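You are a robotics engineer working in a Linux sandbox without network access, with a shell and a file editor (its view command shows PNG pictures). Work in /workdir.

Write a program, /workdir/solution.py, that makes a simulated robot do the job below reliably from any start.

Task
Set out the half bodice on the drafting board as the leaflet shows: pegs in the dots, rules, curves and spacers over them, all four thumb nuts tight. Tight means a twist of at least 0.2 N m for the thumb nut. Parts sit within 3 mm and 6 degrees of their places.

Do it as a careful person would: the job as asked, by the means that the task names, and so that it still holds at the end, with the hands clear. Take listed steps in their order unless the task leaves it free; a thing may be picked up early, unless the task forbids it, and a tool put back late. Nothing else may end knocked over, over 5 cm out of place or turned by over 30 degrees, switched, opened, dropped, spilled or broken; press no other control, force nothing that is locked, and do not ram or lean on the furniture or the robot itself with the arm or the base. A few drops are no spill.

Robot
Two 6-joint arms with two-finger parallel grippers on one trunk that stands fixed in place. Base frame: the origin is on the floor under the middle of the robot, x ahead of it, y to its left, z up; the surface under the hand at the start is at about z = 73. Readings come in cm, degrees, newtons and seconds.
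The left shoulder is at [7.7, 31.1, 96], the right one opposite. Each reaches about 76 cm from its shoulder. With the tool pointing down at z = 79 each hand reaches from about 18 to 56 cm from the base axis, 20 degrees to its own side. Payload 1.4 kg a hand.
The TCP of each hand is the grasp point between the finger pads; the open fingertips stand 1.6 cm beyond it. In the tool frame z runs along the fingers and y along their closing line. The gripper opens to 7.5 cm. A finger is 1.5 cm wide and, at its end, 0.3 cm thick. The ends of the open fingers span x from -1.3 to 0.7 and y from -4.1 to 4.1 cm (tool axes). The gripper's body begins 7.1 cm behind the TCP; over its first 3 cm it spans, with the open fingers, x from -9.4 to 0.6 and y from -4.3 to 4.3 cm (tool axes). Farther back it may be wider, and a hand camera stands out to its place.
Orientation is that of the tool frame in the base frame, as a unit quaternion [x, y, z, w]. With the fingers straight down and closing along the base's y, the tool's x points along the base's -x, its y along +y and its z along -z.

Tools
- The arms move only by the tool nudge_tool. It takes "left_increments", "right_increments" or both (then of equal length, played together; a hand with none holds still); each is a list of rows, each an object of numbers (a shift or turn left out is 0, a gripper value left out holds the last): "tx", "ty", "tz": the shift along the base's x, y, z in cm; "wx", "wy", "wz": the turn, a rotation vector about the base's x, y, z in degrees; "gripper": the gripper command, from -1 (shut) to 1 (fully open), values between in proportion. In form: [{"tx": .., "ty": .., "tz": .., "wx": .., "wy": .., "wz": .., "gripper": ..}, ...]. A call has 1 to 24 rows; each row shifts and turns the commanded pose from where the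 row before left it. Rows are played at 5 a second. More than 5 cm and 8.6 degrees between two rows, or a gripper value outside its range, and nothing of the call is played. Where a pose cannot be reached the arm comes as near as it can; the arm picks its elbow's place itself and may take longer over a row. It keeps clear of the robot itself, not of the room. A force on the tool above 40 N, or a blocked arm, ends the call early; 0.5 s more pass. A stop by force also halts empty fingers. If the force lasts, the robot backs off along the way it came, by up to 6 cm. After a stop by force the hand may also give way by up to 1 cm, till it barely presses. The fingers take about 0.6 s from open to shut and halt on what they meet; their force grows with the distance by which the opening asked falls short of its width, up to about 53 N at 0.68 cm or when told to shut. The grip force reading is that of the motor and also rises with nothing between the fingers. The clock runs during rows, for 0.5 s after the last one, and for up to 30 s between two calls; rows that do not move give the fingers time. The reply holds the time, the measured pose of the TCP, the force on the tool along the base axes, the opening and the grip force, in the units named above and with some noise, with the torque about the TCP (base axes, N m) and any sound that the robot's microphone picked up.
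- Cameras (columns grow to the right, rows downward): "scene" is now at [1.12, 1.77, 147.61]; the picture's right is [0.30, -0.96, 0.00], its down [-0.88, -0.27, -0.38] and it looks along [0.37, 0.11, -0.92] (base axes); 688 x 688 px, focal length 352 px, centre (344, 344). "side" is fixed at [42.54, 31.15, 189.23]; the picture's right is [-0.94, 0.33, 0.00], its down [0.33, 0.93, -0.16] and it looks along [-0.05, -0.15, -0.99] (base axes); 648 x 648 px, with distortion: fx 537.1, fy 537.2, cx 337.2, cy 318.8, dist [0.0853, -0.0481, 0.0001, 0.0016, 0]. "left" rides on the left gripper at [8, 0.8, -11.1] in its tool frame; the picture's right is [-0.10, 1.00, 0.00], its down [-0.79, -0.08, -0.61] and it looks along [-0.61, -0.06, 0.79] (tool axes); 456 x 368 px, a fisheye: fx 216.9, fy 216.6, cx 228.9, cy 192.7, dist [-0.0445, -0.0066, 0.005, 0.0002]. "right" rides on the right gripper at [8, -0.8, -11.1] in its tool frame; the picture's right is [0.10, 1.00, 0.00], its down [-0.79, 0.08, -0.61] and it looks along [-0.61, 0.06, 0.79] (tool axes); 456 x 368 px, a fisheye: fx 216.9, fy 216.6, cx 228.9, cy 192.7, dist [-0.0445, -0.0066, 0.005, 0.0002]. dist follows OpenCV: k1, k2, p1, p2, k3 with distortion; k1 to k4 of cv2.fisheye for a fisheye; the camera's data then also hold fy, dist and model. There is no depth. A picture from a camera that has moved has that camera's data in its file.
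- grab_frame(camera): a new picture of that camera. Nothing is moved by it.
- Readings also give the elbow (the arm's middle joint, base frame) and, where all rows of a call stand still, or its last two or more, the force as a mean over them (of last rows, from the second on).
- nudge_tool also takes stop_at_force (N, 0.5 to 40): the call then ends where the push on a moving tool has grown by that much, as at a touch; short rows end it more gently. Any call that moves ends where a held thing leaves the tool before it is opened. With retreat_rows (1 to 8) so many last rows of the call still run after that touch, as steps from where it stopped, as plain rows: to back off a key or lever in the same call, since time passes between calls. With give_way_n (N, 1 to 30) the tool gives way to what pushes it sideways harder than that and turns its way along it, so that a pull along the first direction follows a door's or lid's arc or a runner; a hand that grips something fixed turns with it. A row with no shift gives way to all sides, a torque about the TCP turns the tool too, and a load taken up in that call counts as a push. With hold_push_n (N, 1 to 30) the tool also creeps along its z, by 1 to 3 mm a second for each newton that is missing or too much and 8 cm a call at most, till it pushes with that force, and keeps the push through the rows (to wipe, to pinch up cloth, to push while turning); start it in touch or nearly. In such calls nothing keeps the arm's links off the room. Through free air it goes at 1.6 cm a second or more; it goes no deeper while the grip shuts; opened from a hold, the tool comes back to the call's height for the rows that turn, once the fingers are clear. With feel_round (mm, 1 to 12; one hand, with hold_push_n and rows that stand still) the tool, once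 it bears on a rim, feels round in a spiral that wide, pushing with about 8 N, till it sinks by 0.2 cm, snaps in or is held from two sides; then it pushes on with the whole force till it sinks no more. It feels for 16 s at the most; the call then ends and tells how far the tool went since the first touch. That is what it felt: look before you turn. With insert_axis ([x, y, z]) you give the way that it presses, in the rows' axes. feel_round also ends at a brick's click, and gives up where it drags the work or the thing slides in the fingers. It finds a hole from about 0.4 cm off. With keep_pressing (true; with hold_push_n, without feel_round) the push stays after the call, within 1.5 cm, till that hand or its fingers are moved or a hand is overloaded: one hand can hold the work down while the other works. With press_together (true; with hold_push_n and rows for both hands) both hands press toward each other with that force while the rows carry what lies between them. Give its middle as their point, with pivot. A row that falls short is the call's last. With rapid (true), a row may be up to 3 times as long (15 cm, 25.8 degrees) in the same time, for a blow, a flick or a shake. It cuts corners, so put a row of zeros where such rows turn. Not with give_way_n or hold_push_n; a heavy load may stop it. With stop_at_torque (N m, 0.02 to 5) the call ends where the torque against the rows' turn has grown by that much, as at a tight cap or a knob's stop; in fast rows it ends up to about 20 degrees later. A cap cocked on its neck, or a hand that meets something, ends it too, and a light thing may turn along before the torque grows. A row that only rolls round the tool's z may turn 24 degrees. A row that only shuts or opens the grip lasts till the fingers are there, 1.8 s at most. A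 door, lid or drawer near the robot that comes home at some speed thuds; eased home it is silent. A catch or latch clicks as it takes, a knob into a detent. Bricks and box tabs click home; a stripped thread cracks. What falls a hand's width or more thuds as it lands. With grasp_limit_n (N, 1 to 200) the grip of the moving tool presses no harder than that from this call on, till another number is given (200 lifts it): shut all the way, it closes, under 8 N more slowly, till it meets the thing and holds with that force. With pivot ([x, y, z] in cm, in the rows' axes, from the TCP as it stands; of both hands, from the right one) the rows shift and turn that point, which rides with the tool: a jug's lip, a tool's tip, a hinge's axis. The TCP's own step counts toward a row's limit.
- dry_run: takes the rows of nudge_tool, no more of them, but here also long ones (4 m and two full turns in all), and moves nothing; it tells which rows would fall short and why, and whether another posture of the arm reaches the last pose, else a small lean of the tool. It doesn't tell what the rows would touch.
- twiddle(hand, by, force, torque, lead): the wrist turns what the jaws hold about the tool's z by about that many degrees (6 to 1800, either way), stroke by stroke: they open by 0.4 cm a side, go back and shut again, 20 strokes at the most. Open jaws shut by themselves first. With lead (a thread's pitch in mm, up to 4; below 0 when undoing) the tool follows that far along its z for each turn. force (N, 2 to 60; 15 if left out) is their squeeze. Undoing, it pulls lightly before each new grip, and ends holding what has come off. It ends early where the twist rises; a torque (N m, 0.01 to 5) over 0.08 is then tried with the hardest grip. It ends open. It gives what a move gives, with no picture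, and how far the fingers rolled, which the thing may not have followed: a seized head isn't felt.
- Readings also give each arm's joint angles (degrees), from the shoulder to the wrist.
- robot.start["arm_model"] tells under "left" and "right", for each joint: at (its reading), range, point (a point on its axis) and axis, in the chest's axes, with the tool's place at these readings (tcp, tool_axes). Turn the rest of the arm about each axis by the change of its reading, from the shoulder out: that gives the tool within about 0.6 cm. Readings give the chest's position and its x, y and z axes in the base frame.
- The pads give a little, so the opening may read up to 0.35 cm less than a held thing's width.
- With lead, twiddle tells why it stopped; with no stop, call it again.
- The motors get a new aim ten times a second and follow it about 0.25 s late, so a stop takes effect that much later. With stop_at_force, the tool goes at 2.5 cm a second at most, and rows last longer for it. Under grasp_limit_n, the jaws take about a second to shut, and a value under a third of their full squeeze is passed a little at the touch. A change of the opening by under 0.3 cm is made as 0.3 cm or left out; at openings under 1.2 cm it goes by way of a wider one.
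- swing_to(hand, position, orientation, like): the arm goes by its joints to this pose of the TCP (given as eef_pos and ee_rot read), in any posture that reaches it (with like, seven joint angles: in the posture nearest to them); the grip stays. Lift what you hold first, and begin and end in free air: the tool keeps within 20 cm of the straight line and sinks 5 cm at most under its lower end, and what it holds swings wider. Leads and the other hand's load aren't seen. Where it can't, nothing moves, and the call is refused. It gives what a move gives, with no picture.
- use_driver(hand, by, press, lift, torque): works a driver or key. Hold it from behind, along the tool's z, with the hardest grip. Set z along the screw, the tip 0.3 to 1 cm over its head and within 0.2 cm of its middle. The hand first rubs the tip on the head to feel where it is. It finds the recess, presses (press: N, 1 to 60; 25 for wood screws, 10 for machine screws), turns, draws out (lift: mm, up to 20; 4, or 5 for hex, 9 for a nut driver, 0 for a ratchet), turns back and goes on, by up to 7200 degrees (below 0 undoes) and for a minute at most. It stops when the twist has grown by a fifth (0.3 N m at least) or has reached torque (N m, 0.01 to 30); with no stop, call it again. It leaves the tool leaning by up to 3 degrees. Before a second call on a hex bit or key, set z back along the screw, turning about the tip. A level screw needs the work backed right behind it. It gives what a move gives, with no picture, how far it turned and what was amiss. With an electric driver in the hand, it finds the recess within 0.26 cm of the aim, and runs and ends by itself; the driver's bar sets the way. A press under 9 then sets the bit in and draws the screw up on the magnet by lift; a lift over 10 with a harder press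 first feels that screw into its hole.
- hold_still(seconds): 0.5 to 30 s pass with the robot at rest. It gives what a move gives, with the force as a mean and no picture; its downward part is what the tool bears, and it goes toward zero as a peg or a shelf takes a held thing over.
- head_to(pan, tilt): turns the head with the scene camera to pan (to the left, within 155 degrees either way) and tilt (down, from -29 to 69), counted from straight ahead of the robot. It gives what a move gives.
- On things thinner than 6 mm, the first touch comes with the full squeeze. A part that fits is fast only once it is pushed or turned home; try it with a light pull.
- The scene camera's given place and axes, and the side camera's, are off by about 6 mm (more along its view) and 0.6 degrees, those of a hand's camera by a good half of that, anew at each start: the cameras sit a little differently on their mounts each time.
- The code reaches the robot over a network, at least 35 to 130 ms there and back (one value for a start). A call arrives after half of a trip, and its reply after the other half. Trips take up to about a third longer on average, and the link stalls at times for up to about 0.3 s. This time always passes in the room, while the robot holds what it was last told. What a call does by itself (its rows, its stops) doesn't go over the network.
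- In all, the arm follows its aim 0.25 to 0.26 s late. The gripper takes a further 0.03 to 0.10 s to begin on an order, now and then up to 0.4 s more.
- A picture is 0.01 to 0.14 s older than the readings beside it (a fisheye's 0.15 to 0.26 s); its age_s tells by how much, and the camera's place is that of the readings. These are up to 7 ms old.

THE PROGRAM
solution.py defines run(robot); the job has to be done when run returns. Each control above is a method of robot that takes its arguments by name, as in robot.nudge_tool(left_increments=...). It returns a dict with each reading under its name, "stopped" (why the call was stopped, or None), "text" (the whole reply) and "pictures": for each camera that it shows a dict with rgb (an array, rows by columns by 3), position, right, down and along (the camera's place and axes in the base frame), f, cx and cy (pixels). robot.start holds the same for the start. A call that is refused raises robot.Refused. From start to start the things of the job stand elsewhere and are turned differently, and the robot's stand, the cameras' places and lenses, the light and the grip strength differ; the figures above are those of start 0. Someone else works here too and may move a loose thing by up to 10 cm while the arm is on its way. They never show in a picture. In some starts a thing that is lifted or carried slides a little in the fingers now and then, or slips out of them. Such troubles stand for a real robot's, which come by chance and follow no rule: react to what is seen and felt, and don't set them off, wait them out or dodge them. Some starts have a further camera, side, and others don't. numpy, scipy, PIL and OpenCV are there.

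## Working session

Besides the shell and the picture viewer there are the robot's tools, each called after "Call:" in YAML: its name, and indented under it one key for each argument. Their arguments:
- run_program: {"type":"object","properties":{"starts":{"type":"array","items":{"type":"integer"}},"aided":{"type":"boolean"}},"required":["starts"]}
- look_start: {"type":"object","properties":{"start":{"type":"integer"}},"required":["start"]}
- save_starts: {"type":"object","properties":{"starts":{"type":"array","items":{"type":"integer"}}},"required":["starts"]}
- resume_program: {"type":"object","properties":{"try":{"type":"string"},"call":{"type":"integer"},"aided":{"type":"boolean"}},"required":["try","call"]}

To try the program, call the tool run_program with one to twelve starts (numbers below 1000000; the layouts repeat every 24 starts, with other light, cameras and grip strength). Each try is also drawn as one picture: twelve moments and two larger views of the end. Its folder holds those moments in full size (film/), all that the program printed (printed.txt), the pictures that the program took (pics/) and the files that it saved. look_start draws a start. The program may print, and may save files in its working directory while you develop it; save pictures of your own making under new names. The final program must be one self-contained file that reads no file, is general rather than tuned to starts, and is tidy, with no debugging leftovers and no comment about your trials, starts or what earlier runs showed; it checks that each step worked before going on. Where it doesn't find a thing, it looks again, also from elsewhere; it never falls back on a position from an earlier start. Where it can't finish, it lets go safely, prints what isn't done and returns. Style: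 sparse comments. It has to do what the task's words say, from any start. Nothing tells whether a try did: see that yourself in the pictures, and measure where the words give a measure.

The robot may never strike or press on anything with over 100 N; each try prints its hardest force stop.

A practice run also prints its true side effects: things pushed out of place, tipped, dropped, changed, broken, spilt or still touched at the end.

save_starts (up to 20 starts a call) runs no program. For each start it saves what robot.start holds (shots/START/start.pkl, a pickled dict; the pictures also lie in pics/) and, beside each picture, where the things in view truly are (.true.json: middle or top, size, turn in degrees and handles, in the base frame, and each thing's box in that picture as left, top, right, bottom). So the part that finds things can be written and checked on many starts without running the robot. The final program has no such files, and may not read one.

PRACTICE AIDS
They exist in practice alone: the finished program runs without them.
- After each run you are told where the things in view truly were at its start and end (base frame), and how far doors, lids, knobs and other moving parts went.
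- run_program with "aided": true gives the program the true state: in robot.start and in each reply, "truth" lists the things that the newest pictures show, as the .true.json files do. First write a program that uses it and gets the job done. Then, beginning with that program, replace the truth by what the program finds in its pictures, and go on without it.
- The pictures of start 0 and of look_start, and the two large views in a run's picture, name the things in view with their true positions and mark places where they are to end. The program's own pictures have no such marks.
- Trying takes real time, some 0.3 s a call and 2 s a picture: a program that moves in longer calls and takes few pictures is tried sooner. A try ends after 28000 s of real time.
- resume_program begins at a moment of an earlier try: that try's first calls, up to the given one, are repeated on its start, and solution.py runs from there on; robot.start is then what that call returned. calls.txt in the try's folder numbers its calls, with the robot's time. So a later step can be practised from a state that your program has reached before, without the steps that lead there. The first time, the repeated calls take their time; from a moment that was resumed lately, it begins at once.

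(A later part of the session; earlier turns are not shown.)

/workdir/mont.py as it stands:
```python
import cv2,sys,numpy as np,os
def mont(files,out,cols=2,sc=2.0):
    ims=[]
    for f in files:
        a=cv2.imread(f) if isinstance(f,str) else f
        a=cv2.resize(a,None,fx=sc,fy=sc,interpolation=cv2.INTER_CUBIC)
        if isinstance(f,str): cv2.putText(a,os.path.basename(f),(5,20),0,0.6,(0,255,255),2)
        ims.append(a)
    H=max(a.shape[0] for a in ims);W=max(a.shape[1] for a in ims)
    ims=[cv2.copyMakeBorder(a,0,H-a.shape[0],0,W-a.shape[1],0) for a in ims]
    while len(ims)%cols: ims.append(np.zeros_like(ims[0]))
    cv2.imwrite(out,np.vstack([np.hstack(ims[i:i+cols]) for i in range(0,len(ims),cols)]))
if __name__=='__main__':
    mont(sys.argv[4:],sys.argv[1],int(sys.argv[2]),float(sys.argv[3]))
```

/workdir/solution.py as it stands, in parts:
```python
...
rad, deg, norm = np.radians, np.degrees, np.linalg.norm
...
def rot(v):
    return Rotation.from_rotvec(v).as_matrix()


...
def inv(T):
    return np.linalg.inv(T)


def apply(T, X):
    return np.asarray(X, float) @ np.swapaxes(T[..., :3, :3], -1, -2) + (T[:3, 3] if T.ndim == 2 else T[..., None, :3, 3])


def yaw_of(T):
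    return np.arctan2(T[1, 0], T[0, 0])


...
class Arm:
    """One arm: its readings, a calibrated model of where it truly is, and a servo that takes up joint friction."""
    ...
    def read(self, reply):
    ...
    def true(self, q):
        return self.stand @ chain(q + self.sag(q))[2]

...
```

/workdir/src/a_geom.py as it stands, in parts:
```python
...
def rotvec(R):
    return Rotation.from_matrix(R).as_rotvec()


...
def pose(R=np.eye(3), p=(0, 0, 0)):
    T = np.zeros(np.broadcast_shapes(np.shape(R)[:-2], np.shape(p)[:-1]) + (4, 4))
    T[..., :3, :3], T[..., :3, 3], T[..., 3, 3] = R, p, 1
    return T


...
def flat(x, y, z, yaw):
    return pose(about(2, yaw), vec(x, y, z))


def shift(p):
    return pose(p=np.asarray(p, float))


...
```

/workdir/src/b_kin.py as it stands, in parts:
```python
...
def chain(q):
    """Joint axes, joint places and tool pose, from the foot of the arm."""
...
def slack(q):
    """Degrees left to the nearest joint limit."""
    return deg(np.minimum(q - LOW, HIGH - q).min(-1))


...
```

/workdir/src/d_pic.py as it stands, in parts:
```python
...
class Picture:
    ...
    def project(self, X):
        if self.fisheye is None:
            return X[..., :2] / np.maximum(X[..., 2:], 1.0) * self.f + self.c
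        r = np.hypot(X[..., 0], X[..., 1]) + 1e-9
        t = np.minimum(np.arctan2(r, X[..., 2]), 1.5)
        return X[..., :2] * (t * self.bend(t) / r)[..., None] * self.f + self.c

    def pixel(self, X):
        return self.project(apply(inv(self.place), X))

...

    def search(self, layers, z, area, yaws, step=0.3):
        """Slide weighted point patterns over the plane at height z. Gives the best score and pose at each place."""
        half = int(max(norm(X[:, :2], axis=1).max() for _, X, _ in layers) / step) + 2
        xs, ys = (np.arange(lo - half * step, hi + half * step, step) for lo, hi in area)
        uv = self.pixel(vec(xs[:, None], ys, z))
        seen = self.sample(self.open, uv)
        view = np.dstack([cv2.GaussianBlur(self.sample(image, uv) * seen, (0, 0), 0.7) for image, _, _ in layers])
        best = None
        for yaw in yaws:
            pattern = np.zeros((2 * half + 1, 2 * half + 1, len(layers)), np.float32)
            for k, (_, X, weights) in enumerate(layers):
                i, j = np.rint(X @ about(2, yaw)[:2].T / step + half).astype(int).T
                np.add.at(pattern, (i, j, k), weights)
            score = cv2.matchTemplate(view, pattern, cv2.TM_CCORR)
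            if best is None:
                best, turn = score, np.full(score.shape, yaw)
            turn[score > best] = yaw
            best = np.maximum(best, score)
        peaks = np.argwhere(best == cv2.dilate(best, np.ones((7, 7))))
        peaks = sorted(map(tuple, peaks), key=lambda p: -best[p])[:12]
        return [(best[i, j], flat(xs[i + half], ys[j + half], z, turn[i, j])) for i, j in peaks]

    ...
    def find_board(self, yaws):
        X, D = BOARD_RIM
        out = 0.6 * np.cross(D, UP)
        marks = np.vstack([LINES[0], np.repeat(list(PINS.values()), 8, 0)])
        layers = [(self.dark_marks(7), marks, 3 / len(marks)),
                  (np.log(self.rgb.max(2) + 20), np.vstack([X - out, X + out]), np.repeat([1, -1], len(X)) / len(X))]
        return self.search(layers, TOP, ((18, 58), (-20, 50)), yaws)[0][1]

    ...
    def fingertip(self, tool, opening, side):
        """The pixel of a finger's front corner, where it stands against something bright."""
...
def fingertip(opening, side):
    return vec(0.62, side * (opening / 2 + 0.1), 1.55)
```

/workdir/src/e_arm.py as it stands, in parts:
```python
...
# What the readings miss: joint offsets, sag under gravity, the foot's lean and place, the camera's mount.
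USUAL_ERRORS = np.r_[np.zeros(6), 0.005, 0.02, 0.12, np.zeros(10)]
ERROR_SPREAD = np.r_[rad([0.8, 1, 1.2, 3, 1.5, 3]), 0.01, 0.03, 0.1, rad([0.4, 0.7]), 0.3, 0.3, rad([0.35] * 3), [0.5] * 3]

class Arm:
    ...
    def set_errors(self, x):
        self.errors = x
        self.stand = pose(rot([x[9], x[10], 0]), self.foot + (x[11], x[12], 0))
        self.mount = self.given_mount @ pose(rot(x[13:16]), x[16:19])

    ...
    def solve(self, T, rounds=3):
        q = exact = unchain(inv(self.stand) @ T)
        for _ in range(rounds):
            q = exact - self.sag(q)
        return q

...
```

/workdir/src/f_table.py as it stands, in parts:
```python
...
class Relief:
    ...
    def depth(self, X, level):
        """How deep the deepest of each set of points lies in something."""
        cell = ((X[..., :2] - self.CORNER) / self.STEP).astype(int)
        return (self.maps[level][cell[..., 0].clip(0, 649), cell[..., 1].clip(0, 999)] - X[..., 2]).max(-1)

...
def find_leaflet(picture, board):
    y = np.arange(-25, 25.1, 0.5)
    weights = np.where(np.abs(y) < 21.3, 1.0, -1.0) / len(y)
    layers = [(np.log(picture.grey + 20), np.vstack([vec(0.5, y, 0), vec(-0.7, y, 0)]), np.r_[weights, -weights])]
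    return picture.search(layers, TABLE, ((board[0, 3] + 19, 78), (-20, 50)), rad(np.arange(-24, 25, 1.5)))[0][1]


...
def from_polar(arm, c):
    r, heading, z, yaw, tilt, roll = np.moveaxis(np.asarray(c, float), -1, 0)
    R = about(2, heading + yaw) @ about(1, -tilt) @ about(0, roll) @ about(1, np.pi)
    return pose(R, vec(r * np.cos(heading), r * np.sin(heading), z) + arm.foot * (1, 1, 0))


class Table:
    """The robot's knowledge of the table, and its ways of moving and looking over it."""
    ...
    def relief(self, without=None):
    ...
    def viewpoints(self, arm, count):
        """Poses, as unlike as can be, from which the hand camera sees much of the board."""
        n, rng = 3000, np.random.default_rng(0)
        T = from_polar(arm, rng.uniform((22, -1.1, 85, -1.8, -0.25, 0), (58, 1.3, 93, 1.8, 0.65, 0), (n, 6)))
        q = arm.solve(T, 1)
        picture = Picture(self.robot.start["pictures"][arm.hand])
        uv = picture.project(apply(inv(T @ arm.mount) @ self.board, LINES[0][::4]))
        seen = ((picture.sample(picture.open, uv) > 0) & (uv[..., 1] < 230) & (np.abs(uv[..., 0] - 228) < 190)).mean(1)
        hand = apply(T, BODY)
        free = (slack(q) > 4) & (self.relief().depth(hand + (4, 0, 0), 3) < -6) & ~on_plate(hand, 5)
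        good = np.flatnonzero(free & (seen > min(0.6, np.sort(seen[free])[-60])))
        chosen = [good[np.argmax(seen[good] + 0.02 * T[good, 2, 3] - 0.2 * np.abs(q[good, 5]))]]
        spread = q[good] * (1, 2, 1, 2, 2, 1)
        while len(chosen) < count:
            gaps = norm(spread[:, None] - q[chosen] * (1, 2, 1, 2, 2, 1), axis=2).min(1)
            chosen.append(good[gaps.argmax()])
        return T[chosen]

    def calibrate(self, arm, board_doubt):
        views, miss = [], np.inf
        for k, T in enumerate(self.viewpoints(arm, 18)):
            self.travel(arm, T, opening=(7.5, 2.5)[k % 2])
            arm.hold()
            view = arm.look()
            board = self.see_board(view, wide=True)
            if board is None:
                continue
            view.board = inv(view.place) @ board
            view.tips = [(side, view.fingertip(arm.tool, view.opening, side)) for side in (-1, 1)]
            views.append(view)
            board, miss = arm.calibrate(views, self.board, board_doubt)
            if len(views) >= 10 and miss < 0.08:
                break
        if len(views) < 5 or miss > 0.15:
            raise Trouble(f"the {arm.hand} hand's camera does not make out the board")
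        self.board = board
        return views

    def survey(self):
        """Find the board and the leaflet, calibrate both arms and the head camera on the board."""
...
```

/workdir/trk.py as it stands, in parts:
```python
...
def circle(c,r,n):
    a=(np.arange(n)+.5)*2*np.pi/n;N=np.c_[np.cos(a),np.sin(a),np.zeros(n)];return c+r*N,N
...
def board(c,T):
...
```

```bash
cd /workdir; python3 - <<'EOF'
s=open('src/d_pic.py').read()
s=s.replace('''    def search(self''','''    def contrast(self):
        level = np.log(self.grey + 20)
        return np.clip(level - cv2.GaussianBlur(level, (0, 0), 3), -0.15, 0.15)

    def search(self''')
s=s.replace("(np.log(self.rgb.max(2) + 20), np.vstack","(4 * self.contrast(), np.vstack")
open('src/d_pic.py','w').write(s)
s=open('src/f_table.py').read()
s=s.replace("(np.log(picture.grey + 20), np.vstack","(picture.contrast(), np.vstack")
open('src/f_table.py','w').write(s)
EOF
python3 an16.py | cut -c1-62
cat > exp6.py <<'EOF'
import pickle,time
def run(robot):
    np.set_printoptions(precision=2,suppress=True,linewidth=200)
    t=Table(robot);out={};cal=t.calibrate
    def calibrate(arm,d):
        t0=time.process_time();v=cal(arm,d);x=arm.errors
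        e=np.array([(inv(arm.true(p.q)@arm.mount)@t.board@inv(p.board))[:3,3] for p in v])*10
        tips=np.array([p.project(apply(inv(arm.mount),fingertip(p.opening,s)))-uv for p in v for s,uv in p.tips if uv is not None])
        print(arm.hand,len(v),e.std(0),'share',min(p.quality[0] for p in v).round(2),'tips',len(tips),np.median(np.abs(tips),0),'mount',x[16:19]*10,'foot',x[11:13],'%.0fs'%(time.process_time()-t0))
        out[arm.hand]=(x,[(p.q,p.opening,p.board,p.tips) for p in v])
    t.calibrate=calibrate
    p=t.survey();out['scene']=p.place;out['board']=t.board;out['leaflet']=t.leaflet
    print(t.board[:2,3],deg(yaw_of(t.board)).round(1))
    pickle.dump(out,open('log.pkl','wb'))
EOF
cat > mk.sh <<'EOF'
#!/bin/sh
cat src/*.py "$@" > solution.py
EOF
chmod +x mk.sh; ./mk.sh exp6.py
```

```text
0 B [0.38 0.8 ] 0.8 0.84 0.99 L [62.8 19.9] 3 red:0.7 orange:1
1 B [-0.02  0.41] -0.2 0.89 0.91 L [65.8  7.9] 0 blue:none ora
2 B [0.39 0.42] 0.1 0.87 0.97 L [67.  26.8] -3 red:2.5 orange:
3 B [-1.18  0.15] -0.1 0.93 0.94 L [61.6 14.8] 0 orange:12.7 r
4 B [0.24 0.42] 0.6 0.94 0.95 L [67.9 11.5] -2 orange:17.5 tea
5 B [-1.13  0.42] -0.4 0.90 0.94 L [61.6 19.6] -2 orange:10.2 
6 B [ 0.59 -0.15] -1.0 0.88 0.88 L [68.2 11.2] 0 orange:10.5 t
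7 B [0.74 0.31] 0.2 0.79 0.95 L [61.9 22.6] 0 orange:10.4 pink
8 B [0.35 1.06] 0.5 0.65 0.94 L [61.3 20.5] 2 red:6.2 rack [-0
9 B [0.77 0.67] 0.0 0.92 0.92 L [66.1 17.8] 7 orange:9.1 yello
10 B [-0.2  -0.05] 0.0 0.96 0.99 L [61.6 11.5] 2 rack [-0.48 -
11 B [-0.34  0.49] 0.7 0.57 0.97 L [67.  19.9] 2 orange:14.6 t
12 B [ 0.82 -0.02] 0.7 0.73 0.97 L [63.7 16.9] -2 orange:7.1 t
13 B [-0.64  1.22] -0.2 0.85 0.86 L [67. 22.] 2 teal:0.8 rack 
14 B [-0.51 -0.73] 0.1 0.91 0.93 L [61.9 14.5] 0 red:10.4 blue
15 B [-0.56  0.38] -0.2 0.98 0.98 L [61.  14.8] 0 orange:8.9 r
16 B [ 0.57 -0.09] 1.0 0.92 0.99 L [61.9  5.5] 3 red:10.3 blue
17 B [-0.46  0.  ] -0.4 0.99 0.99 L [61.  11.5] 0 orange:7.8 r
18 B [ 0.25 -0.27] 0.8 0.99 0.99 L [61.6 16.9] 2 red:0.6 orang
19 B [0.8  0.97] 0.4 0.49 0.98 L [62.5 18.4] 2 orange:8.8 rack
20 B [0.05 1.16] -0.0 0.95 0.94 L [63.4 23.8] 0 orange:11.4 ye
21 B [-0.28  0.95] -0.2 0.97 0.99 L [61.9 35.8] 3 orange:113.5
22 B [-0.83  0.87] 0.2 0.75 0.94 L [64.  12.1] 0 orange:10.3 r
23 B [0.69 0.63] -0.0 0.94 0.94 L [63.1 13.3] 2 blue:0.6 rack 
```

Call:
run_program:
  starts: [1,2]

```text
start 1: the program ran to its end; ended at 268 s after 112 calls; force stops 0; side effects: none; picture: runs/009_start1/film.png
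truly, at the start (base frame, cm): drafting board middle [37.1, 5.7, 75.9], turned -89.0 degrees; brass peg middle [57.1, 29.6, 75.8], turned 106.0 degrees; brass peg middle [58.2, 25.7, 75.8], turned 106.0 degrees; brass peg middle [59.3, 21.9, 75.8], turned 106.0 degrees; brass peg middle [60.5, 18.1, 75.8], turned 106.0 degrees; brass peg middle [61.6, 14.2, 75.8], turned 106.0 degrees; blue centre line rule middle [43.6, 35.9, 73.4], turned -3.0 degrees; red armhole line rule middle [36.4, 47.8, 73.4], turned 1.0 degrees; green side seam rule middle [32.0, -22.9, 73.4], turned -4.0 degrees; yellow chest line rule middle [43.2, 42.4, 73.4], turned -177.0 degrees; orange waist line rule middle [39.8, 59.7, 73.4], turned -21.0 degrees; purple neckline curve middle [28.4, -33.3, 73.4], turned -90.0 degrees; teal shoulder rule middle [51.4, -26.7, 73.4], turned 84.0 degrees; pink armhole curve middle [47.1, -42.6, 73.4], turned 126.0 degrees; black spacer middle [56.1, -12.1, 73.4], turned -28.0 degrees; black spacer middle [56.2, 3.5, 73.4], turned 136.0 degrees
truly, at the end (base frame, cm): drafting board middle [37.1, 5.7, 75.9], turned -89.0 degrees; brass peg middle [57.1, 29.6, 75.8], turned 106.0 degrees; brass peg middle [58.2, 25.7, 75.8], turned 106.0 degrees; brass peg middle [59.3, 21.9, 75.8], turned 106.0 degrees; brass peg middle [60.5, 18.1, 75.8], turned 106.0 degrees; brass peg middle [61.6, 14.2, 75.8], turned 106.0 degrees; blue centre line rule middle [43.6, 35.9, 73.4], turned -3.0 degrees; red armhole line rule middle [36.4, 47.8, 73.4], turned 1.0 degrees; green side seam rule middle [32.0, -22.9, 73.4], turned -4.0 degrees; yellow chest line rule middle [43.2, 42.4, 73.4], turned -177.0 degrees; orange waist line rule middle [39.8, 59.7,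 73.4], turned -21.0 degrees; purple neckline curve middle [28.4, -33.3, 73.4], turned -90.0 degrees; teal shoulder rule middle [51.4, -26.7, 73.4], turned 84.0 degrees; pink armhole curve middle [47.1, -42.6, 73.4], turned 126.0 degrees; black spacer middle [56.1, -12.1, 73.4], turned -28.0 degrees; black spacer middle [56.2, 3.5, 73.4], turned 136.0 degrees
left 10 [0.48 0.47 0.38] share 0.76 tips 16 [0.28 0.22] mount [ 2.5  -0.84  0.14] foot [-0.06  0.04] 3s
right 10 [0.45 0.55 0.43] share 0.74 tips 14 [0.37 0.38] mount [ 0.62 -2.6   1.  ] foot [ 0.63 -0.31] 3s
[37.73  5.69] -89.4

start 2: the program crashed; ended at 289 s after 127 calls; force stops 0; side effects: none; picture: runs/009_start2/film.png
truly, at the start (base frame, cm): drafting board middle [36.7, 18.2, 75.9], turned -93.0 degrees; brass peg middle [57.9, 40.3, 75.8], turned 95.0 degrees; brass peg middle [58.3, 36.3, 75.8], turned 95.0 degrees; brass peg middle [58.6, 32.3, 75.8], turned 95.0 degrees; brass peg middle [59.0, 28.3, 75.8], turned 95.0 degrees; blue centre line rule middle [41.5, 45.5, 73.4], turned 0.0 degrees; red armhole line rule middle [33.8, 60.7, 73.4], turned -8.0 degrees; green side seam rule middle [33.5, -10.5, 73.4], turned 7.0 degrees; yellow chest line rule middle [33.9, 50.3, 73.4], turned -180.0 degrees; orange waist line rule middle [39.1, 67.2, 73.4], turned 176.0 degrees; purple neckline curve middle [29.9, -25.5, 73.4], turned -101.0 degrees; teal shoulder rule middle [55.9, -21.9, 73.4], turned 44.0 degrees; pink armhole curve middle [43.4, -22.1, 73.4], turned -94.0 degrees; black spacer middle [58.6, 17.0, 73.4], turned 78.0 degrees; black spacer middle [56.0, 10.4, 73.4], turned 124.0 degrees; black spacer middle [59.0, 2.5, 73.4], turned 105.0 degrees
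truly, at the end (base frame, cm): drafting board middle [36.7, 18.2, 75.9], turned -93.0 degrees; brass peg middle [57.9, 40.3, 75.8], turned 95.0 degrees; brass peg middle [58.3, 36.3, 75.8], turned 95.0 degrees; brass peg middle [58.6, 32.3, 75.8], turned 95.0 degrees; brass peg middle [59.0, 28.3, 75.8], turned 95.0 degrees; blue centre line rule middle [41.5, 45.5, 73.4], turned 0.0 degrees; red armhole line rule middle [33.8, 60.7, 73.4], turned -8.0 degrees; green side seam rule middle [33.5, -10.5, 73.4], turned 7.0 degrees; yellow chest line rule middle [33.9, 50.3, 73.4], turned -180.0 degrees; orange waist line rule middle [39.1, 67.2, 73.4], turned 176.0 degrees; purple neckline curve middle [29.9, -25.5, 73.4], turned -101.0 degrees; teal shoulder rule middle [55.9, -21.9, 73.4], turned 44.0 degrees; pink armhole curve middle [43.4, -22.1, 73.4], turned -94.0 degrees; black spacer middle [58.6, 17.0, 73.4], turned 78.0 degrees; black spacer middle [56.0, 10.4, 73.4], turned 124.0 degrees; black spacer middle [59.0, 2.5, 73.4], turned 105.0 degrees
left 10 [1.22 0.28 0.58] share 0.81 tips 15 [0.24 0.11] mount [1.77 0.28 4.77] foot [0.23 0.06] 5s
Traceback (most recent call last):
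  File "solution.py", line 894, in run
    p=t.survey();out['scene']=p.place;out['board']=t.board;out['leaflet']=t.leaflet
  File "solution.py", line 874, in survey
    self.calibrate(self.arms[1], 0.02)
    ~~~~~~~~~~~~~~^^^^^^^^^^^^^^^^^^^^
  File "solution.py", line 889, in calibrate
    e=np.array([(inv(arm.true(p.q)@arm.mount)@t.board@inv(p.board))[:3,3] for p in v])*10
                 ~~~~~~~~~~~~~~~~~~~~~~~~~~~~^~~~~~~~
ValueError: matmul: Input operand 1 does not have enough dimensions (has 0, gufunc core with signature (n?,k),(k,m?)->(n?,m?) requires 1)
```

```bash
cd /workdir; ls runs/009_start2/pics | grep png | tr '\n' ' '; cat runs/009_start2/pics/000_right.json; echo; cat runs/009_start1/pics/000_right.json; python3 mont.py v/a.png 4 1 $(ls runs/009_start2/pics/*right.png | sed -n 2,9p)
```

```text
000_left.png 000_right.png 000_scene.png 000_side.png 005_scene.png 010_left.png 015_left.png 020_left.png 026_left.png 032_left.png 038_left.png 044_left.png 049_left.png 053_left.png 058_left.png 062_left.png 067_left.png 071_left.png 080_right.png 085_right.png 090_right.png 095_right.png 101_right.png 105_right.png 109_right.png 114_right.png 118_right.png 122_right.png 127_right.png 132_right.png 136_right.png 141_right.png 144_right.png 148_right.png 152_right.png 157_right.png {"position": [23.37, -12.46, 110.16], "right": [-0.1108, 0.9938, 0.001], "down": [0.7828, 0.0866, 0.6163], "along": [0.6123, 0.069, -0.7875], "f": 216.9, "cx": 228.9, "cy": 192.7, "fy": 216.6, "dist": [-0.0445, -0.0066, 0.005, 0.0002], "model": "fisheye", "age_s": 0.189}
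{"position": [25.97, -27.11, 109.2], "right": [-0.1028, 0.9946, -0.0104], "down": [0.7848, 0.0874, 0.6135], "along": [0.6112, 0.0549, -0.7895], "f": 216.9, "cx": 228.9, "cy": 192.7, "fy": 216.6, "dist": [-0.0445, -0.0066, 0.005, 0.0002], "model": "fisheye", "age_s": 0.165}
```

View /workdir/v/a.png

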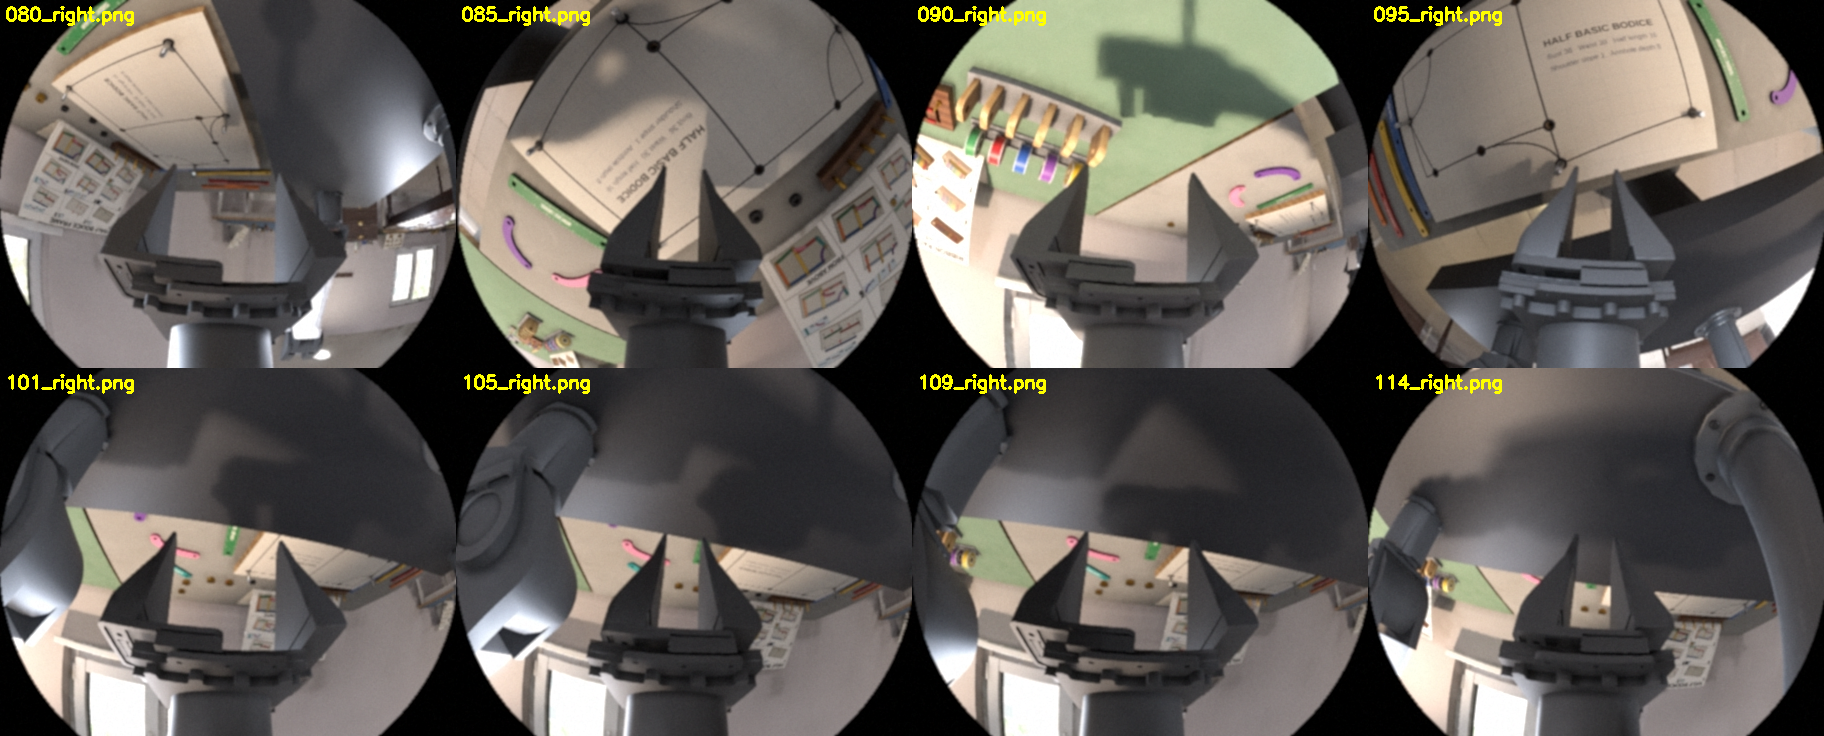

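```bash
cd /workdir; python3 - <<'EOF'
s=open('src/f_table.py').read()
a=s.index("        n, rng = 3000");b=s.index("        chosen = [good")
s=s[:a]+'''        n, rng = 6000, np.random.default_rng(0)
        T = from_polar(arm, rng.uniform((22, -1.1, 84, -1.8, -0.25, 0), (60, 1.3, 91, 1.8, 0.65, 0), (n, 6)))
        q = arm.solve(T, 1)
        picture = Picture(self.robot.start["pictures"][arm.hand])
        X = apply(inv(T @ arm.mount) @ self.board, LINES[0][::4])
        uv = picture.project(X)
        seen = ((norm(uv - (228, 140), axis=-1) < 170) & (uv[..., 1] < 210) & (uv[..., 1] > 10) & (norm(X, axis=-1) < 38)).mean(1)
        hand = apply(T, BODY)
        free = (slack(q) > 4) & (self.relief().depth(hand + (4, 0, 0), 3) < -6) & (hand[..., 0].min(1) > PLATE_X + 1)
        good = np.flatnonzero(free & (seen >= min(0.5, np.sort(seen[free])[-60])))
'''+s[b:]
s=s.replace("views, miss = [], np.inf","views, miss, fitted = [], np.inf, None").replace("board, miss = arm.calibrate","fitted, miss = arm.calibrate").replace("        self.board = board\n        return views","        self.board = fitted\n        return views")
open('src/f_table.py','w').write(s)
EOF
./mk.sh exp6.py
```

```text
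(no output)
```

Call:
run_program:
  starts: [2,20,13,7]

```text
start 2: the program ran to its end; ended at 246 s after 102 calls; force stops 0; side effects: none; picture: runs/010_start2/film.png
truly, at the start (base frame, cm): drafting board middle [36.7, 18.2, 75.9], turned -93.0 degrees; brass peg middle [57.9, 40.3, 75.8], turned 95.0 degrees; brass peg middle [58.3, 36.3, 75.8], turned 95.0 degrees; brass peg middle [58.6, 32.3, 75.8], turned 95.0 degrees; brass peg middle [59.0, 28.3, 75.8], turned 95.0 degrees; blue centre line rule middle [41.5, 45.5, 73.4], turned 0.0 degrees; red armhole line rule middle [33.8, 60.7, 73.4], turned -8.0 degrees; green side seam rule middle [33.5, -10.5, 73.4], turned 7.0 degrees; yellow chest line rule middle [33.9, 50.3, 73.4], turned -180.0 degrees; orange waist line rule middle [39.1, 67.2, 73.4], turned 176.0 degrees; purple neckline curve middle [29.9, -25.5, 73.4], turned -101.0 degrees; teal shoulder rule middle [55.9, -21.9, 73.4], turned 44.0 degrees; pink armhole curve middle [43.4, -22.1, 73.4], turned -94.0 degrees; black spacer middle [58.6, 17.0, 73.4], turned 78.0 degrees; black spacer middle [56.0, 10.4, 73.4], turned 124.0 degrees; black spacer middle [59.0, 2.5, 73.4], turned 105.0 degrees
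truly, at the end (base frame, cm): drafting board middle [36.7, 18.2, 75.9], turned -93.0 degrees; brass peg middle [57.9, 40.3, 75.8], turned 95.0 degrees; brass peg middle [58.3, 36.3, 75.8], turned 95.0 degrees; brass peg middle [58.6, 32.3, 75.8], turned 95.0 degrees; brass peg middle [59.0, 28.3, 75.8], turned 95.0 degrees; brass peg middle [59.3, 24.4, 75.8], turned 95.0 degrees; blue centre line rule middle [41.5, 45.5, 73.4], turned 0.0 degrees; red armhole line rule middle [33.8, 60.7, 73.4], turned -8.0 degrees; green side seam rule middle [33.5, -10.5, 73.4], turned 7.0 degrees; yellow chest line rule middle [33.9, 50.3, 73.4], turned -180.0 degrees; orange waist line rule middle [39.1, 67.2, 73.4], turned 176.0 degrees; purple neckline curve middle [29.9, -25.5, 73.4], turned -101.0 degrees; teal shoulder rule middle [55.9, -21.9, 73.4], turned 44.0 degrees; pink armhole curve middle [43.4, -22.1, 73.4], turned -94.0 degrees; black spacer middle [58.6, 17.0, 73.4], turned 78.0 degrees; black spacer middle [56.0, 10.4, 73.4], turned 124.0 degrees
left 10 [3.74 1.53 2.68] share 0.57 tips 16 [0.18 0.16] mount [1.35 0.27 5.37] foot [0.22 0.05] 3s
right 10 [1.67 0.91 1.03] share 0.65 tips 15 [0.37 0.17] mount [ 1.02 -0.97 -9.87] foot [-2.84 -0.07] 3s
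[34.62 18.  ] -92.6

start 20: the program ran to its end; ended at 189 s after 77 calls; force stops 0; side effects: none; picture: runs/010_start20/film.png
truly, at the start (base frame, cm): drafting board middle [32.4, 21.8, 75.9], turned -91.0 degrees; brass peg middle [52.4, 43.5, 75.8], turned 91.0 degrees; brass peg middle [52.4, 39.5, 75.8], turned 91.0 degrees; brass peg middle [52.5, 35.5, 75.8], turned 91.0 degrees; brass peg middle [52.6, 31.5, 75.8], turned 91.0 degrees; brass peg middle [52.7, 27.5, 75.8], turned 91.0 degrees; blue centre line rule middle [39.1, 51.1, 73.4], turned 3.0 degrees; red armhole line rule middle [35.4, 61.1, 73.4], turned 1.0 degrees; green side seam rule middle [27.6, -5.5, 73.4], turned 1.0 degrees; yellow chest line rule middle [31.4, 56.5, 73.4], turned -179.0 degrees; orange waist line rule middle [40.1, 71.6, 73.4], turned -27.0 degrees; purple neckline curve middle [23.2, -18.0, 73.4], turned -90.0 degrees; teal shoulder rule middle [55.6, -24.6, 73.4], turned -63.0 degrees; pink armhole curve middle [35.9, -23.5, 73.4], turned -86.0 degrees; black spacer middle [59.0, 30.8, 73.4], turned -133.0 degrees; black spacer middle [57.5, 36.7, 73.4], turned -12.0 degrees
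truly, at the end (base frame, cm): drafting board middle [32.4, 21.8, 75.9], turned -91.0 degrees; brass peg middle [52.4, 43.5, 75.8], turned 91.0 degrees; brass peg middle [52.4, 39.5, 75.8], turned 91.0 degrees; brass peg middle [52.5, 35.5, 75.8], turned 91.0 degrees; brass peg middle [52.6, 31.5, 75.8], turned 91.0 degrees; brass peg middle [52.7, 27.5, 75.8], turned 91.0 degrees; blue centre line rule middle [39.1, 51.1, 73.4], turned 3.0 degrees; red armhole line rule middle [35.4, 61.1, 73.4], turned 1.0 degrees; green side seam rule middle [27.6, -5.5, 73.4], turned 1.0 degrees; yellow chest line rule middle [31.4, 56.5, 73.4], turned -179.0 degrees; orange waist line rule middle [40.1, 71.6, 73.4], turned -27.0 degrees; purple neckline curve middle [23.2, -18.0, 73.4], turned -90.0 degrees; teal shoulder rule middle [55.6, -24.6, 73.4], turned -63.0 degrees; pink armhole curve middle [35.9, -23.5, 73.4], turned -86.0 degrees; black spacer middle [59.0, 30.8, 73.4], turned -133.0 degrees; black spacer middle [57.5, 36.7, 73.4], turned -12.0 degrees
left 10 [0.42 0.48 0.36] share 0.86 tips 13 [0.71 1.1 ] mount [ 1.08 -0.67 -3.13] foot [-0.04  0.09] 2s
right 10 [0.36 0.34 0.46] share 0.71 tips 16 [0.31 0.15] mount [-0.19 -2.4  -6.44] foot [1.1  0.09] 3s
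[32.85 21.98] -91.1

start 13: the program ran to its end; ended at 214 s after 91 calls; force stops 0; side effects: none; picture: runs/010_start13/film.png
truly, at the start (base frame, cm): drafting board middle [35.8, 24.0, 75.9], turned -89.0 degrees; brass peg middle [57.6, 37.8, 75.8], turned 91.0 degrees; brass peg middle [57.7, 33.8, 75.8], turned 91.0 degrees; brass peg middle [57.7, 29.8, 75.8], turned 91.0 degrees; brass peg middle [57.8, 25.8, 75.8], turned 91.0 degrees; brass peg middle [57.9, 21.8, 75.8], turned 91.0 degrees; blue centre line rule middle [42.4, 50.8, 73.4], turned 0.0 degrees; red armhole line rule middle [39.9, 61.6, 73.4], turned 0.0 degrees; green side seam rule middle [32.7, -4.9, 73.4], turned -1.0 degrees; yellow chest line rule middle [38.3, 56.7, 73.4], turned 180.0 degrees; orange waist line rule middle [36.2, 67.2, 73.4], turned 179.0 degrees; purple neckline curve middle [31.0, -18.5, 73.4], turned 8.0 degrees; teal shoulder rule middle [57.9, -28.2, 73.4], turned 139.0 degrees; pink armhole curve middle [44.6, -16.4, 73.4], turned -88.0 degrees; black spacer middle [55.6, 12.6, 73.4], turned 85.0 degrees; black spacer middle [62.8, 27.3, 73.4], turned 20.0 degrees
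truly, at the end (base frame, cm): drafting board middle [35.8, 24.0, 75.9], turned -89.0 degrees; brass peg middle [57.6, 37.8, 75.8], turned 91.0 degrees; brass peg middle [57.7, 33.8, 75.8], turned 91.0 degrees; brass peg middle [57.7, 29.8, 75.8], turned 91.0 degrees; brass peg middle [57.8, 25.8, 75.8], turned 91.0 degrees; brass peg middle [57.9, 21.8, 75.8], turned 91.0 degrees; blue centre line rule middle [42.4, 50.8, 73.4], turned 0.0 degrees; red armhole line rule middle [39.9, 61.6, 73.4], turned 0.0 degrees; green side seam rule middle [32.7, -4.9, 73.4], turned -1.0 degrees; yellow chest line rule middle [38.3, 56.7, 73.4], turned 180.0 degrees; orange waist line rule middle [36.2, 67.2, 73.4], turned 179.0 degrees; purple neckline curve middle [31.0, -18.5, 73.4], turned 8.0 degrees; teal shoulder rule middle [57.9, -28.2, 73.4], turned 139.0 degrees; pink armhole curve middle [44.6, -16.4, 73.4], turned -88.0 degrees; black spacer middle [55.6, 12.6, 73.4], turned 85.0 degrees; black spacer middle [62.8, 27.3, 73.4], turned 20.0 degrees
left 10 [0.26 0.34 0.26] share 0.74 tips 18 [0.07 0.1 ] mount [ 2.98 -0.11 -4.8 ] foot [-0.02  0.11] 3s
right 10 [0.56 0.56 0.69] share 0.6 tips 15 [0.29 0.27] mount [ 2.7  -1.69 -4.67] foot [1.37 0.03] 2s
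[35.36 24.05] -89.3

start 7: the program ran to its end; ended at 184 s after 80 calls; force stops 0; side effects: none; picture: runs/010_start7/film.png
truly, at the start (base frame, cm): drafting board middle [33.7, 22.0, 75.9], turned -91.0 degrees; brass peg middle [55.3, 43.4, 75.8], turned 91.0 degrees; brass peg middle [55.3, 39.4, 75.8], turned 91.0 degrees; brass peg middle [55.4, 35.4, 75.8], turned 91.0 degrees; brass peg middle [55.5, 31.4, 75.8], turned 91.0 degrees; brass peg middle [55.6, 27.4, 75.8], turned 91.0 degrees; blue centre line rule middle [50.4, 49.7, 73.4], turned 0.0 degrees; red armhole line rule middle [40.3, 62.2, 73.4], turned 7.0 degrees; green side seam rule middle [29.3, -5.8, 73.4], turned -2.0 degrees; yellow chest line rule middle [34.9, 55.6, 73.4], turned 179.0 degrees; orange waist line rule middle [43.0, 72.0, 73.4], turned -21.0 degrees; purple neckline curve middle [25.2, -15.0, 73.4], turned -81.0 degrees; teal shoulder rule middle [48.2, -20.2, 73.4], turned -156.0 degrees; pink armhole curve middle [64.1, -21.1, 73.4], turned 172.0 degrees; black spacer middle [52.7, 17.9, 73.4], turned -78.0 degrees; black spacer middle [53.0, 1.6, 73.4], turned -167.0 degrees
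truly, at the end (base frame, cm): drafting board middle [33.7, 22.0, 75.9], turned -91.0 degrees; brass peg middle [55.3, 43.4, 75.8], turned 91.0 degrees; brass peg middle [55.3, 39.4, 75.8], turned 91.0 degrees; brass peg middle [55.4, 35.4, 75.8], turned 91.0 degrees; brass peg middle [55.5, 31.4, 75.8], turned 91.0 degrees; brass peg middle [55.6, 27.4, 75.8], turned 91.0 degrees; blue centre line rule middle [50.4, 49.7, 73.4], turned 0.0 degrees; red armhole line rule middle [40.3, 62.2, 73.4], turned 7.0 degrees; green side seam rule middle [29.3, -5.8, 73.4], turned -2.0 degrees; yellow chest line rule middle [34.9, 55.6, 73.4], turned 179.0 degrees; orange waist line rule middle [43.0, 72.0, 73.4], turned -21.0 degrees; purple neckline curve middle [25.2, -15.0, 73.4], turned -81.0 degrees; teal shoulder rule middle [48.2, -20.2, 73.4], turned -156.0 degrees; pink armhole curve middle [64.1, -21.1, 73.4], turned 172.0 degrees; black spacer middle [52.7, 17.9, 73.4], turned -78.0 degrees; black spacer middle [53.0, 1.6, 73.4], turned -167.0 degrees
left 10 [0.37 0.53 0.3 ] share 0.83 tips 17 [0.29 0.14] mount [-1.78 -0.83  3.34] foot [0.01 0.01] 2s
right 10 [0.49 0.41 0.61] share 0.77 tips 17 [0.65 0.44] mount [ 1.95 -3.1   6.23] foot [ 0.94 -0.13] 2s
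[34.33 22.21] -90.6
```

```bash
cd /workdir; cat > dev.py <<'EOF'
import pickle,json,glob,time,types,os,sys
exec(''.join(open(f).read() for f in sorted(glob.glob('/workdir/src/*.py'))))
np.set_printoptions(precision=2,suppress=True,linewidth=200)
def loadpic(f):
    d=json.load(open(f[:-4]+'.json'));d['rgb']=cv2.imread(f)[...,::-1];return d
def truth(st):
    T={}
    for f in glob.glob(f'/workdir/shots/{st%24}/pics/*.true.json'):
        for t in json.load(open(f))['things']:T[t['name'],tuple(t['centre'])]=t
    return list(T.values())
def startof(st): return pickle.load(open(f'/workdir/shots/{st}/start.pkl','rb'))
def save(n,a): cv2.imwrite(n,np.clip(a,0,255).astype(np.uint8)[...,::-1])
def tile(ims,cols):
    H=max(a.shape[0] for a in ims);W=max(a.shape[1] for a in ims)
    ims=[cv2.copyMakeBorder(a,0,H-a.shape[0],0,W-a.shape[1],0) for a in ims]
    while len(ims)%cols: ims.append(np.zeros_like(ims[0]))
    return np.vstack([np.hstack(ims[i:i+cols]) for i in range(0,len(ims),cols)])
def canvas(p,k=2): return cv2.resize(p.rgb,None,fx=k,fy=k,interpolation=cv2.INTER_CUBIC)
def dots(im,uv,k=2,col=(255,0,0),r=1):
    for u in np.reshape(uv,(-1,2)): cv2.circle(im,tuple(int(round(x)) for x in (u+.5)*k-.5),r,col,-1)
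def label(im,s): cv2.putText(im,s,(4,16),0,.55,(255,255,0),2);return im
def ortho(p,x0,x1,y0,y1,z,res,T=np.eye(4)):
    uv=p.pixel(apply(T,vec(np.arange(x1,x0,-res)[:,None],np.arange(y1,y0,-res),z))).astype(np.float32)
    return cv2.remap(p.rgb,uv,None,cv2.INTER_CUBIC)
EOF
cat > an17.py <<'EOF'
from dev import *
o=pickle.load(open('runs/010_start2/log.pkl','rb'));ims=[]
for h in('left','right'):
    a=Arm(types.SimpleNamespace(start=startof(2)),h);x,V=o[h];a.set_errors(x)
    F=sorted(glob.glob(f'runs/010_start2/pics/*_{h}.png'))[1:];print(len(F))
    for f in F:
        p=Picture(loadpic(f));m=[v for v in V if norm((shift(a.foot)@chain(v[0])[2]@a.given_mount-p.place)[:3,3])<.5]
        if not m: continue
        q,_,B,_=m[0];D=inv(a.true(q)@a.mount)@o['board']@inv(B);print(h,f[-12:],D[:3,3]*10,deg(rotvec(D[:3,:3])))
        if norm(D[:3,3])>.2 and len(ims)<4:
            im=canvas(p,1.5)
            for X in(LINES,BOARD_RIM,DOT_RIMS):dots(im,p.project(apply(B,X[0])),1.5)
            ims.append(label(im,f[-12:]))
save('v/a.png',tile(ims,2))
EOF
python3 an17.py
```

```text
13
left 010_left.png [ 1.33  0.42 -0.17] [-0.17 -0.03 -0.17]
left 025_left.png [-1.06 -0.42 -0.13] [ 0.19  0.14 -0.01]
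left 037_left.png [1.54 0.   0.6 ] [-0.15  0.    0.04]
left 042_left.png [1.16 0.25 0.64] [-0.16 -0.12 -0.04]
left 049_left.png [-0.15  0.29  0.93] [-0.03 -0.11  0.12]
left 054_left.png [-0.17 -0.4  -0.35] [ 0.13  0.01 -0.14]
left 059_left.png [-0.42  0.21 -0.46] [ 0.14 -0.13 -0.08]
left 063_left.png [-11.78   4.97   8.9 ] [2.2  2.75 2.01]
left 068_left.png [ 0.11  0.15 -0.08] [-0.13  0.06  0.08]
left 073_left.png [ 0.27 -0.57 -0.06] [-0.2   0.16 -0.07]
12
right 90_right.png [-0.06 -0.33 -1.45] [-0.05 -0.02  0.02]
right 95_right.png [-1.1   0.01 -0.23] [-0.14  0.16 -0.09]
right 99_right.png [-4.28 -0.32  1.4 ] [-0.3   0.12  0.25]
right 05_right.png [-1.12  2.85  0.32] [0.07 0.   0.07]
right 08_right.png [ 1.5  -0.12  1.37] [-0.42 -0.08  0.07]
right 13_right.png [ 0.35  0.14 -1.42] [ 0.14  0.16 -0.13]
right 18_right.png [ 0.18 -0.2  -1.13] [ 0.   -0.07 -0.04]
right 21_right.png [-0.8   0.12  0.52] [-0.05 -0.19 -0.18]
right 26_right.png [ 2.17  0.89 -0.9 ] [ 0.16 -0.03 -0.01]
right 30_right.png [0.38 0.25 0.41] [ 0.18 -0.08  0.14]
```

View /workdir/v/a.png

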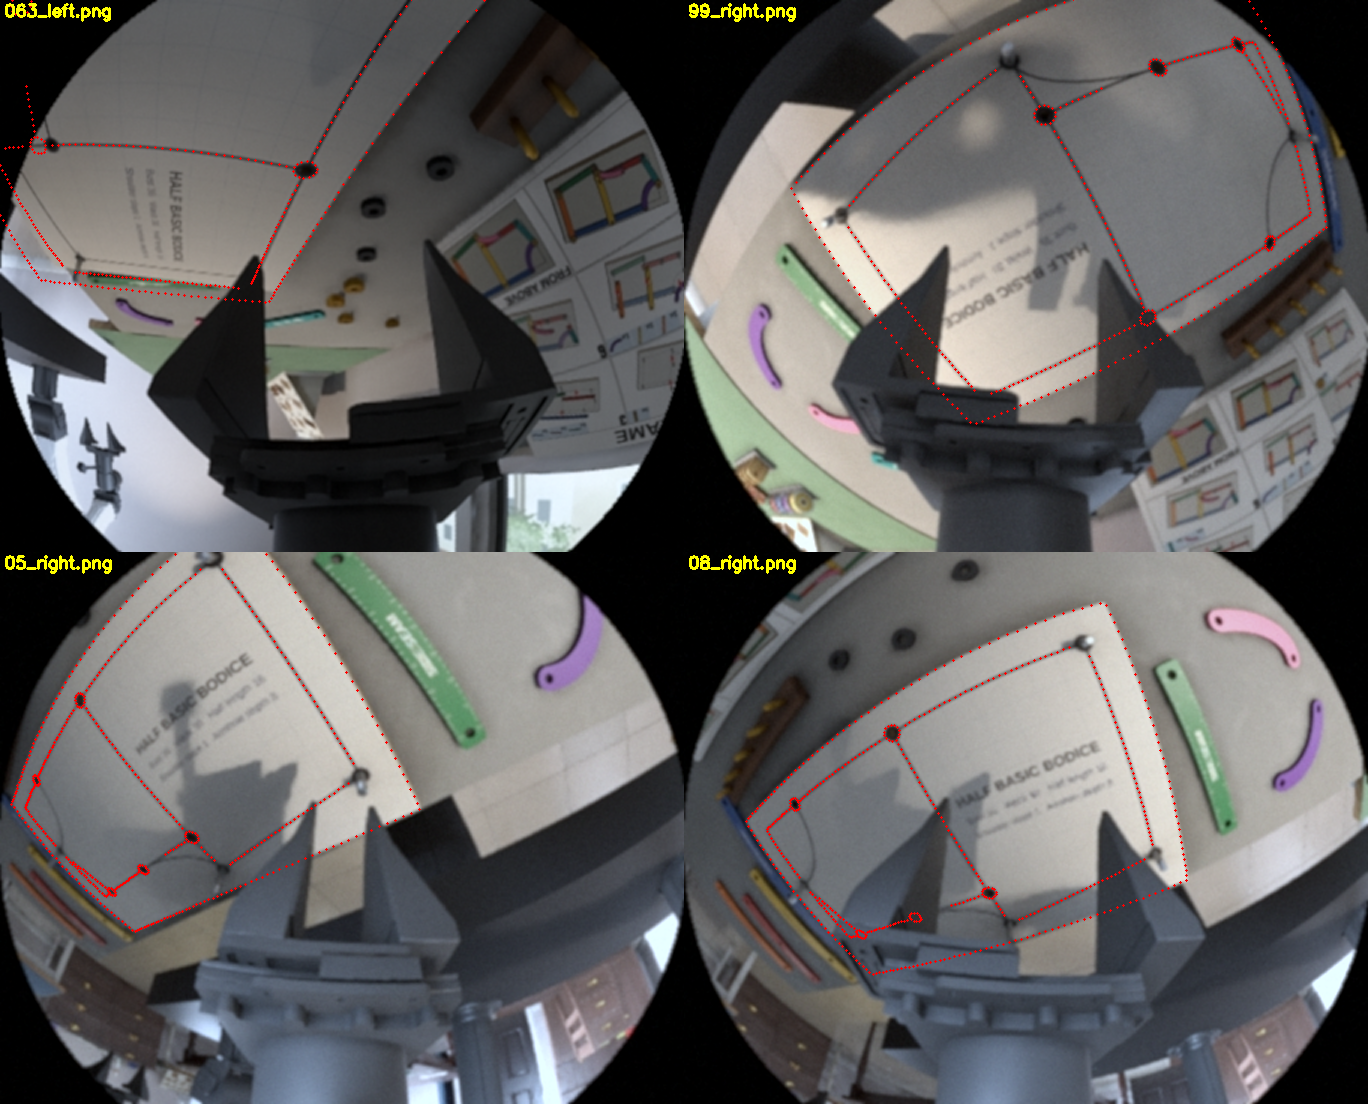

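```bash
cd /workdir; python3 - <<'EOF'
s=open('src/e_arm.py').read()
s=s.replace("0.005, 0.02, 0.12, np.zeros(10)]","0.005, 0.02, 0.12, np.zeros(11)]").replace("rad([0.4, 0.7]), 0.3, 0.3, rad([0.35] * 3), [0.5] * 3]","rad([0.4, 0.7]), 1.5, 1, 0.7, rad([0.35] * 3), 0.3, 0.3, 0.6]")
s=s.replace("self.foot + (x[11], x[12], 0))","self.foot + x[11:14])").replace("pose(rot(x[13:16]), x[16:19])","pose(rot(x[14:17]), x[17:20])")
open('src/e_arm.py','w').write(s)
EOF
cat > an18.py <<'EOF'
from dev import *
R=pickle.load(open('v/cal.pkl','rb'))
for (st,h),(Q,M,ok,x,x0) in R.items():
    start,log,srv=pickle.load(open(f'runs/006_start{st}/log.pkl','rb'));L=[l for l in log if l[0]==h]
    a=Arm(types.SimpleNamespace(start=start),h);V=[];a.set_errors(np.r_[x[:11],0,0,0,0,0,0,0,0,0])
    for l,m,o in zip(L,M,ok):
        if not o:continue
        p=Picture(l[3]);p.q=l[1];p.opening=7.5;p.board=m;T=p.place@inv(a.mount)
        p.tips=[(s,p.fingertip(T,7.5,s)) for s in(-1,1)];V.append(p)
    B,left=a.calibrate(V,flat(x0[17],x0[18],TOP,x0[19]),.02);x=a.errors
    D=np.array([inv(a.true(p.q)@a.mount)@B@inv(p.board) for p in V]);Qq=np.array([p.q for p in V])
    d=(a.true(Qq)-shift(a.foot)@chain(Qq)[2])[:,:3,3]
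    print(st,h,'mm',D[:,:3,3].std(0)*10,'deg',deg(rotvec(D[:,:3,:3])).std(0),'off',deg(x[:6]),'sag',x[6:9]*100,'tilt',deg(x[9:11]),'foot',x[11:14],'\n      mount',deg(x[14:17]),x[17:]*10,'true-read',d.mean(0),d.std(0))
EOF
python3 an18.py
```

```text
2 left mm [0.76 0.69 0.76] deg [0.12 0.19 0.19] off [-0.08 -0.28  0.1   5.66  0.72 -2.07] sag [ 0.37  2.3  14.19] tilt [ 0.05 -0.46] foot [ 2.64  0.42 -0.41] 
      mount [ 0.04 -0.12  0.62] [1.72 0.28 4.89] true-read [0.07 0.6  0.02] [0.21 0.66 0.31]
2 right mm [0.95 0.82 0.66] deg [0.08 0.13 0.17] off [-0.33  0.06 -1.   -2.04  0.86 -0.  ] sag [ 0.63  0.8  14.1 ] tilt [-0.24 -0.83] foot [-1.66  0.37 -0.26] 
      mount [0.19 0.19 0.03] [ 0.71 -1.19 -9.5 ] true-read [-0.44  0.87 -0.05] [0.08 0.21 0.16]
3 left mm [0.69 0.74 0.55] deg [0.13 0.22 0.2 ] off [ 0.15  0.3   0.12 -1.57  0.32 -1.09] sag [ 0.61  1.83 22.12] tilt [ 0.02 -1.15] foot [-0.4   0.08  0.13] 
      mount [-0.14 -0.34  0.18] [2.69 3.58 4.58] true-read [-0.02 -0.02  0.12] [0.09 0.07 0.1 ]
3 right mm [0.75 0.6  0.61] deg [0.12 0.16 0.17] off [-0.41 -0.09 -0.77 -2.73 -0.67 -4.76] sag [0.65 1.79 9.19] tilt [-0.35 -0.62] foot [-1.43  0.3  -0.01] 
      mount [-0.25  0.05 -0.31] [-0.89 -2.41  4.16] true-read [-0.34  0.83  0.01] [0.26 0.22 0.24]
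4 left mm [0.52 0.56 0.53] deg [0.09 0.17 0.2 ] off [-0.84 -0.31  0.53 -1.85 -1.34 -1.83] sag [ 0.5   2.6  21.77] tilt [ 0.02 -0.64] foot [-0.08  0.23  0.27] 
      mount [-0.17  0.22 -0.06] [ 0.12 -1.97 -3.57] true-read [0.08 0.05 0.1 ] [0.1  0.11 0.12]
4 right mm [0.9  0.68 0.66] deg [0.12 0.16 0.17] off [-1.1  -0.82 -0.78 -4.08 -0.16 -2.36] sag [0.87 1.11 9.5 ] tilt [-0.1  -0.05] foot [-2.43  0.84 -0.09] 
      mount [-0.12  0.28  0.07] [-3.33  2.07  1.42] true-read [-0.48  1.58  0.32] [0.17 0.36 0.29]
```

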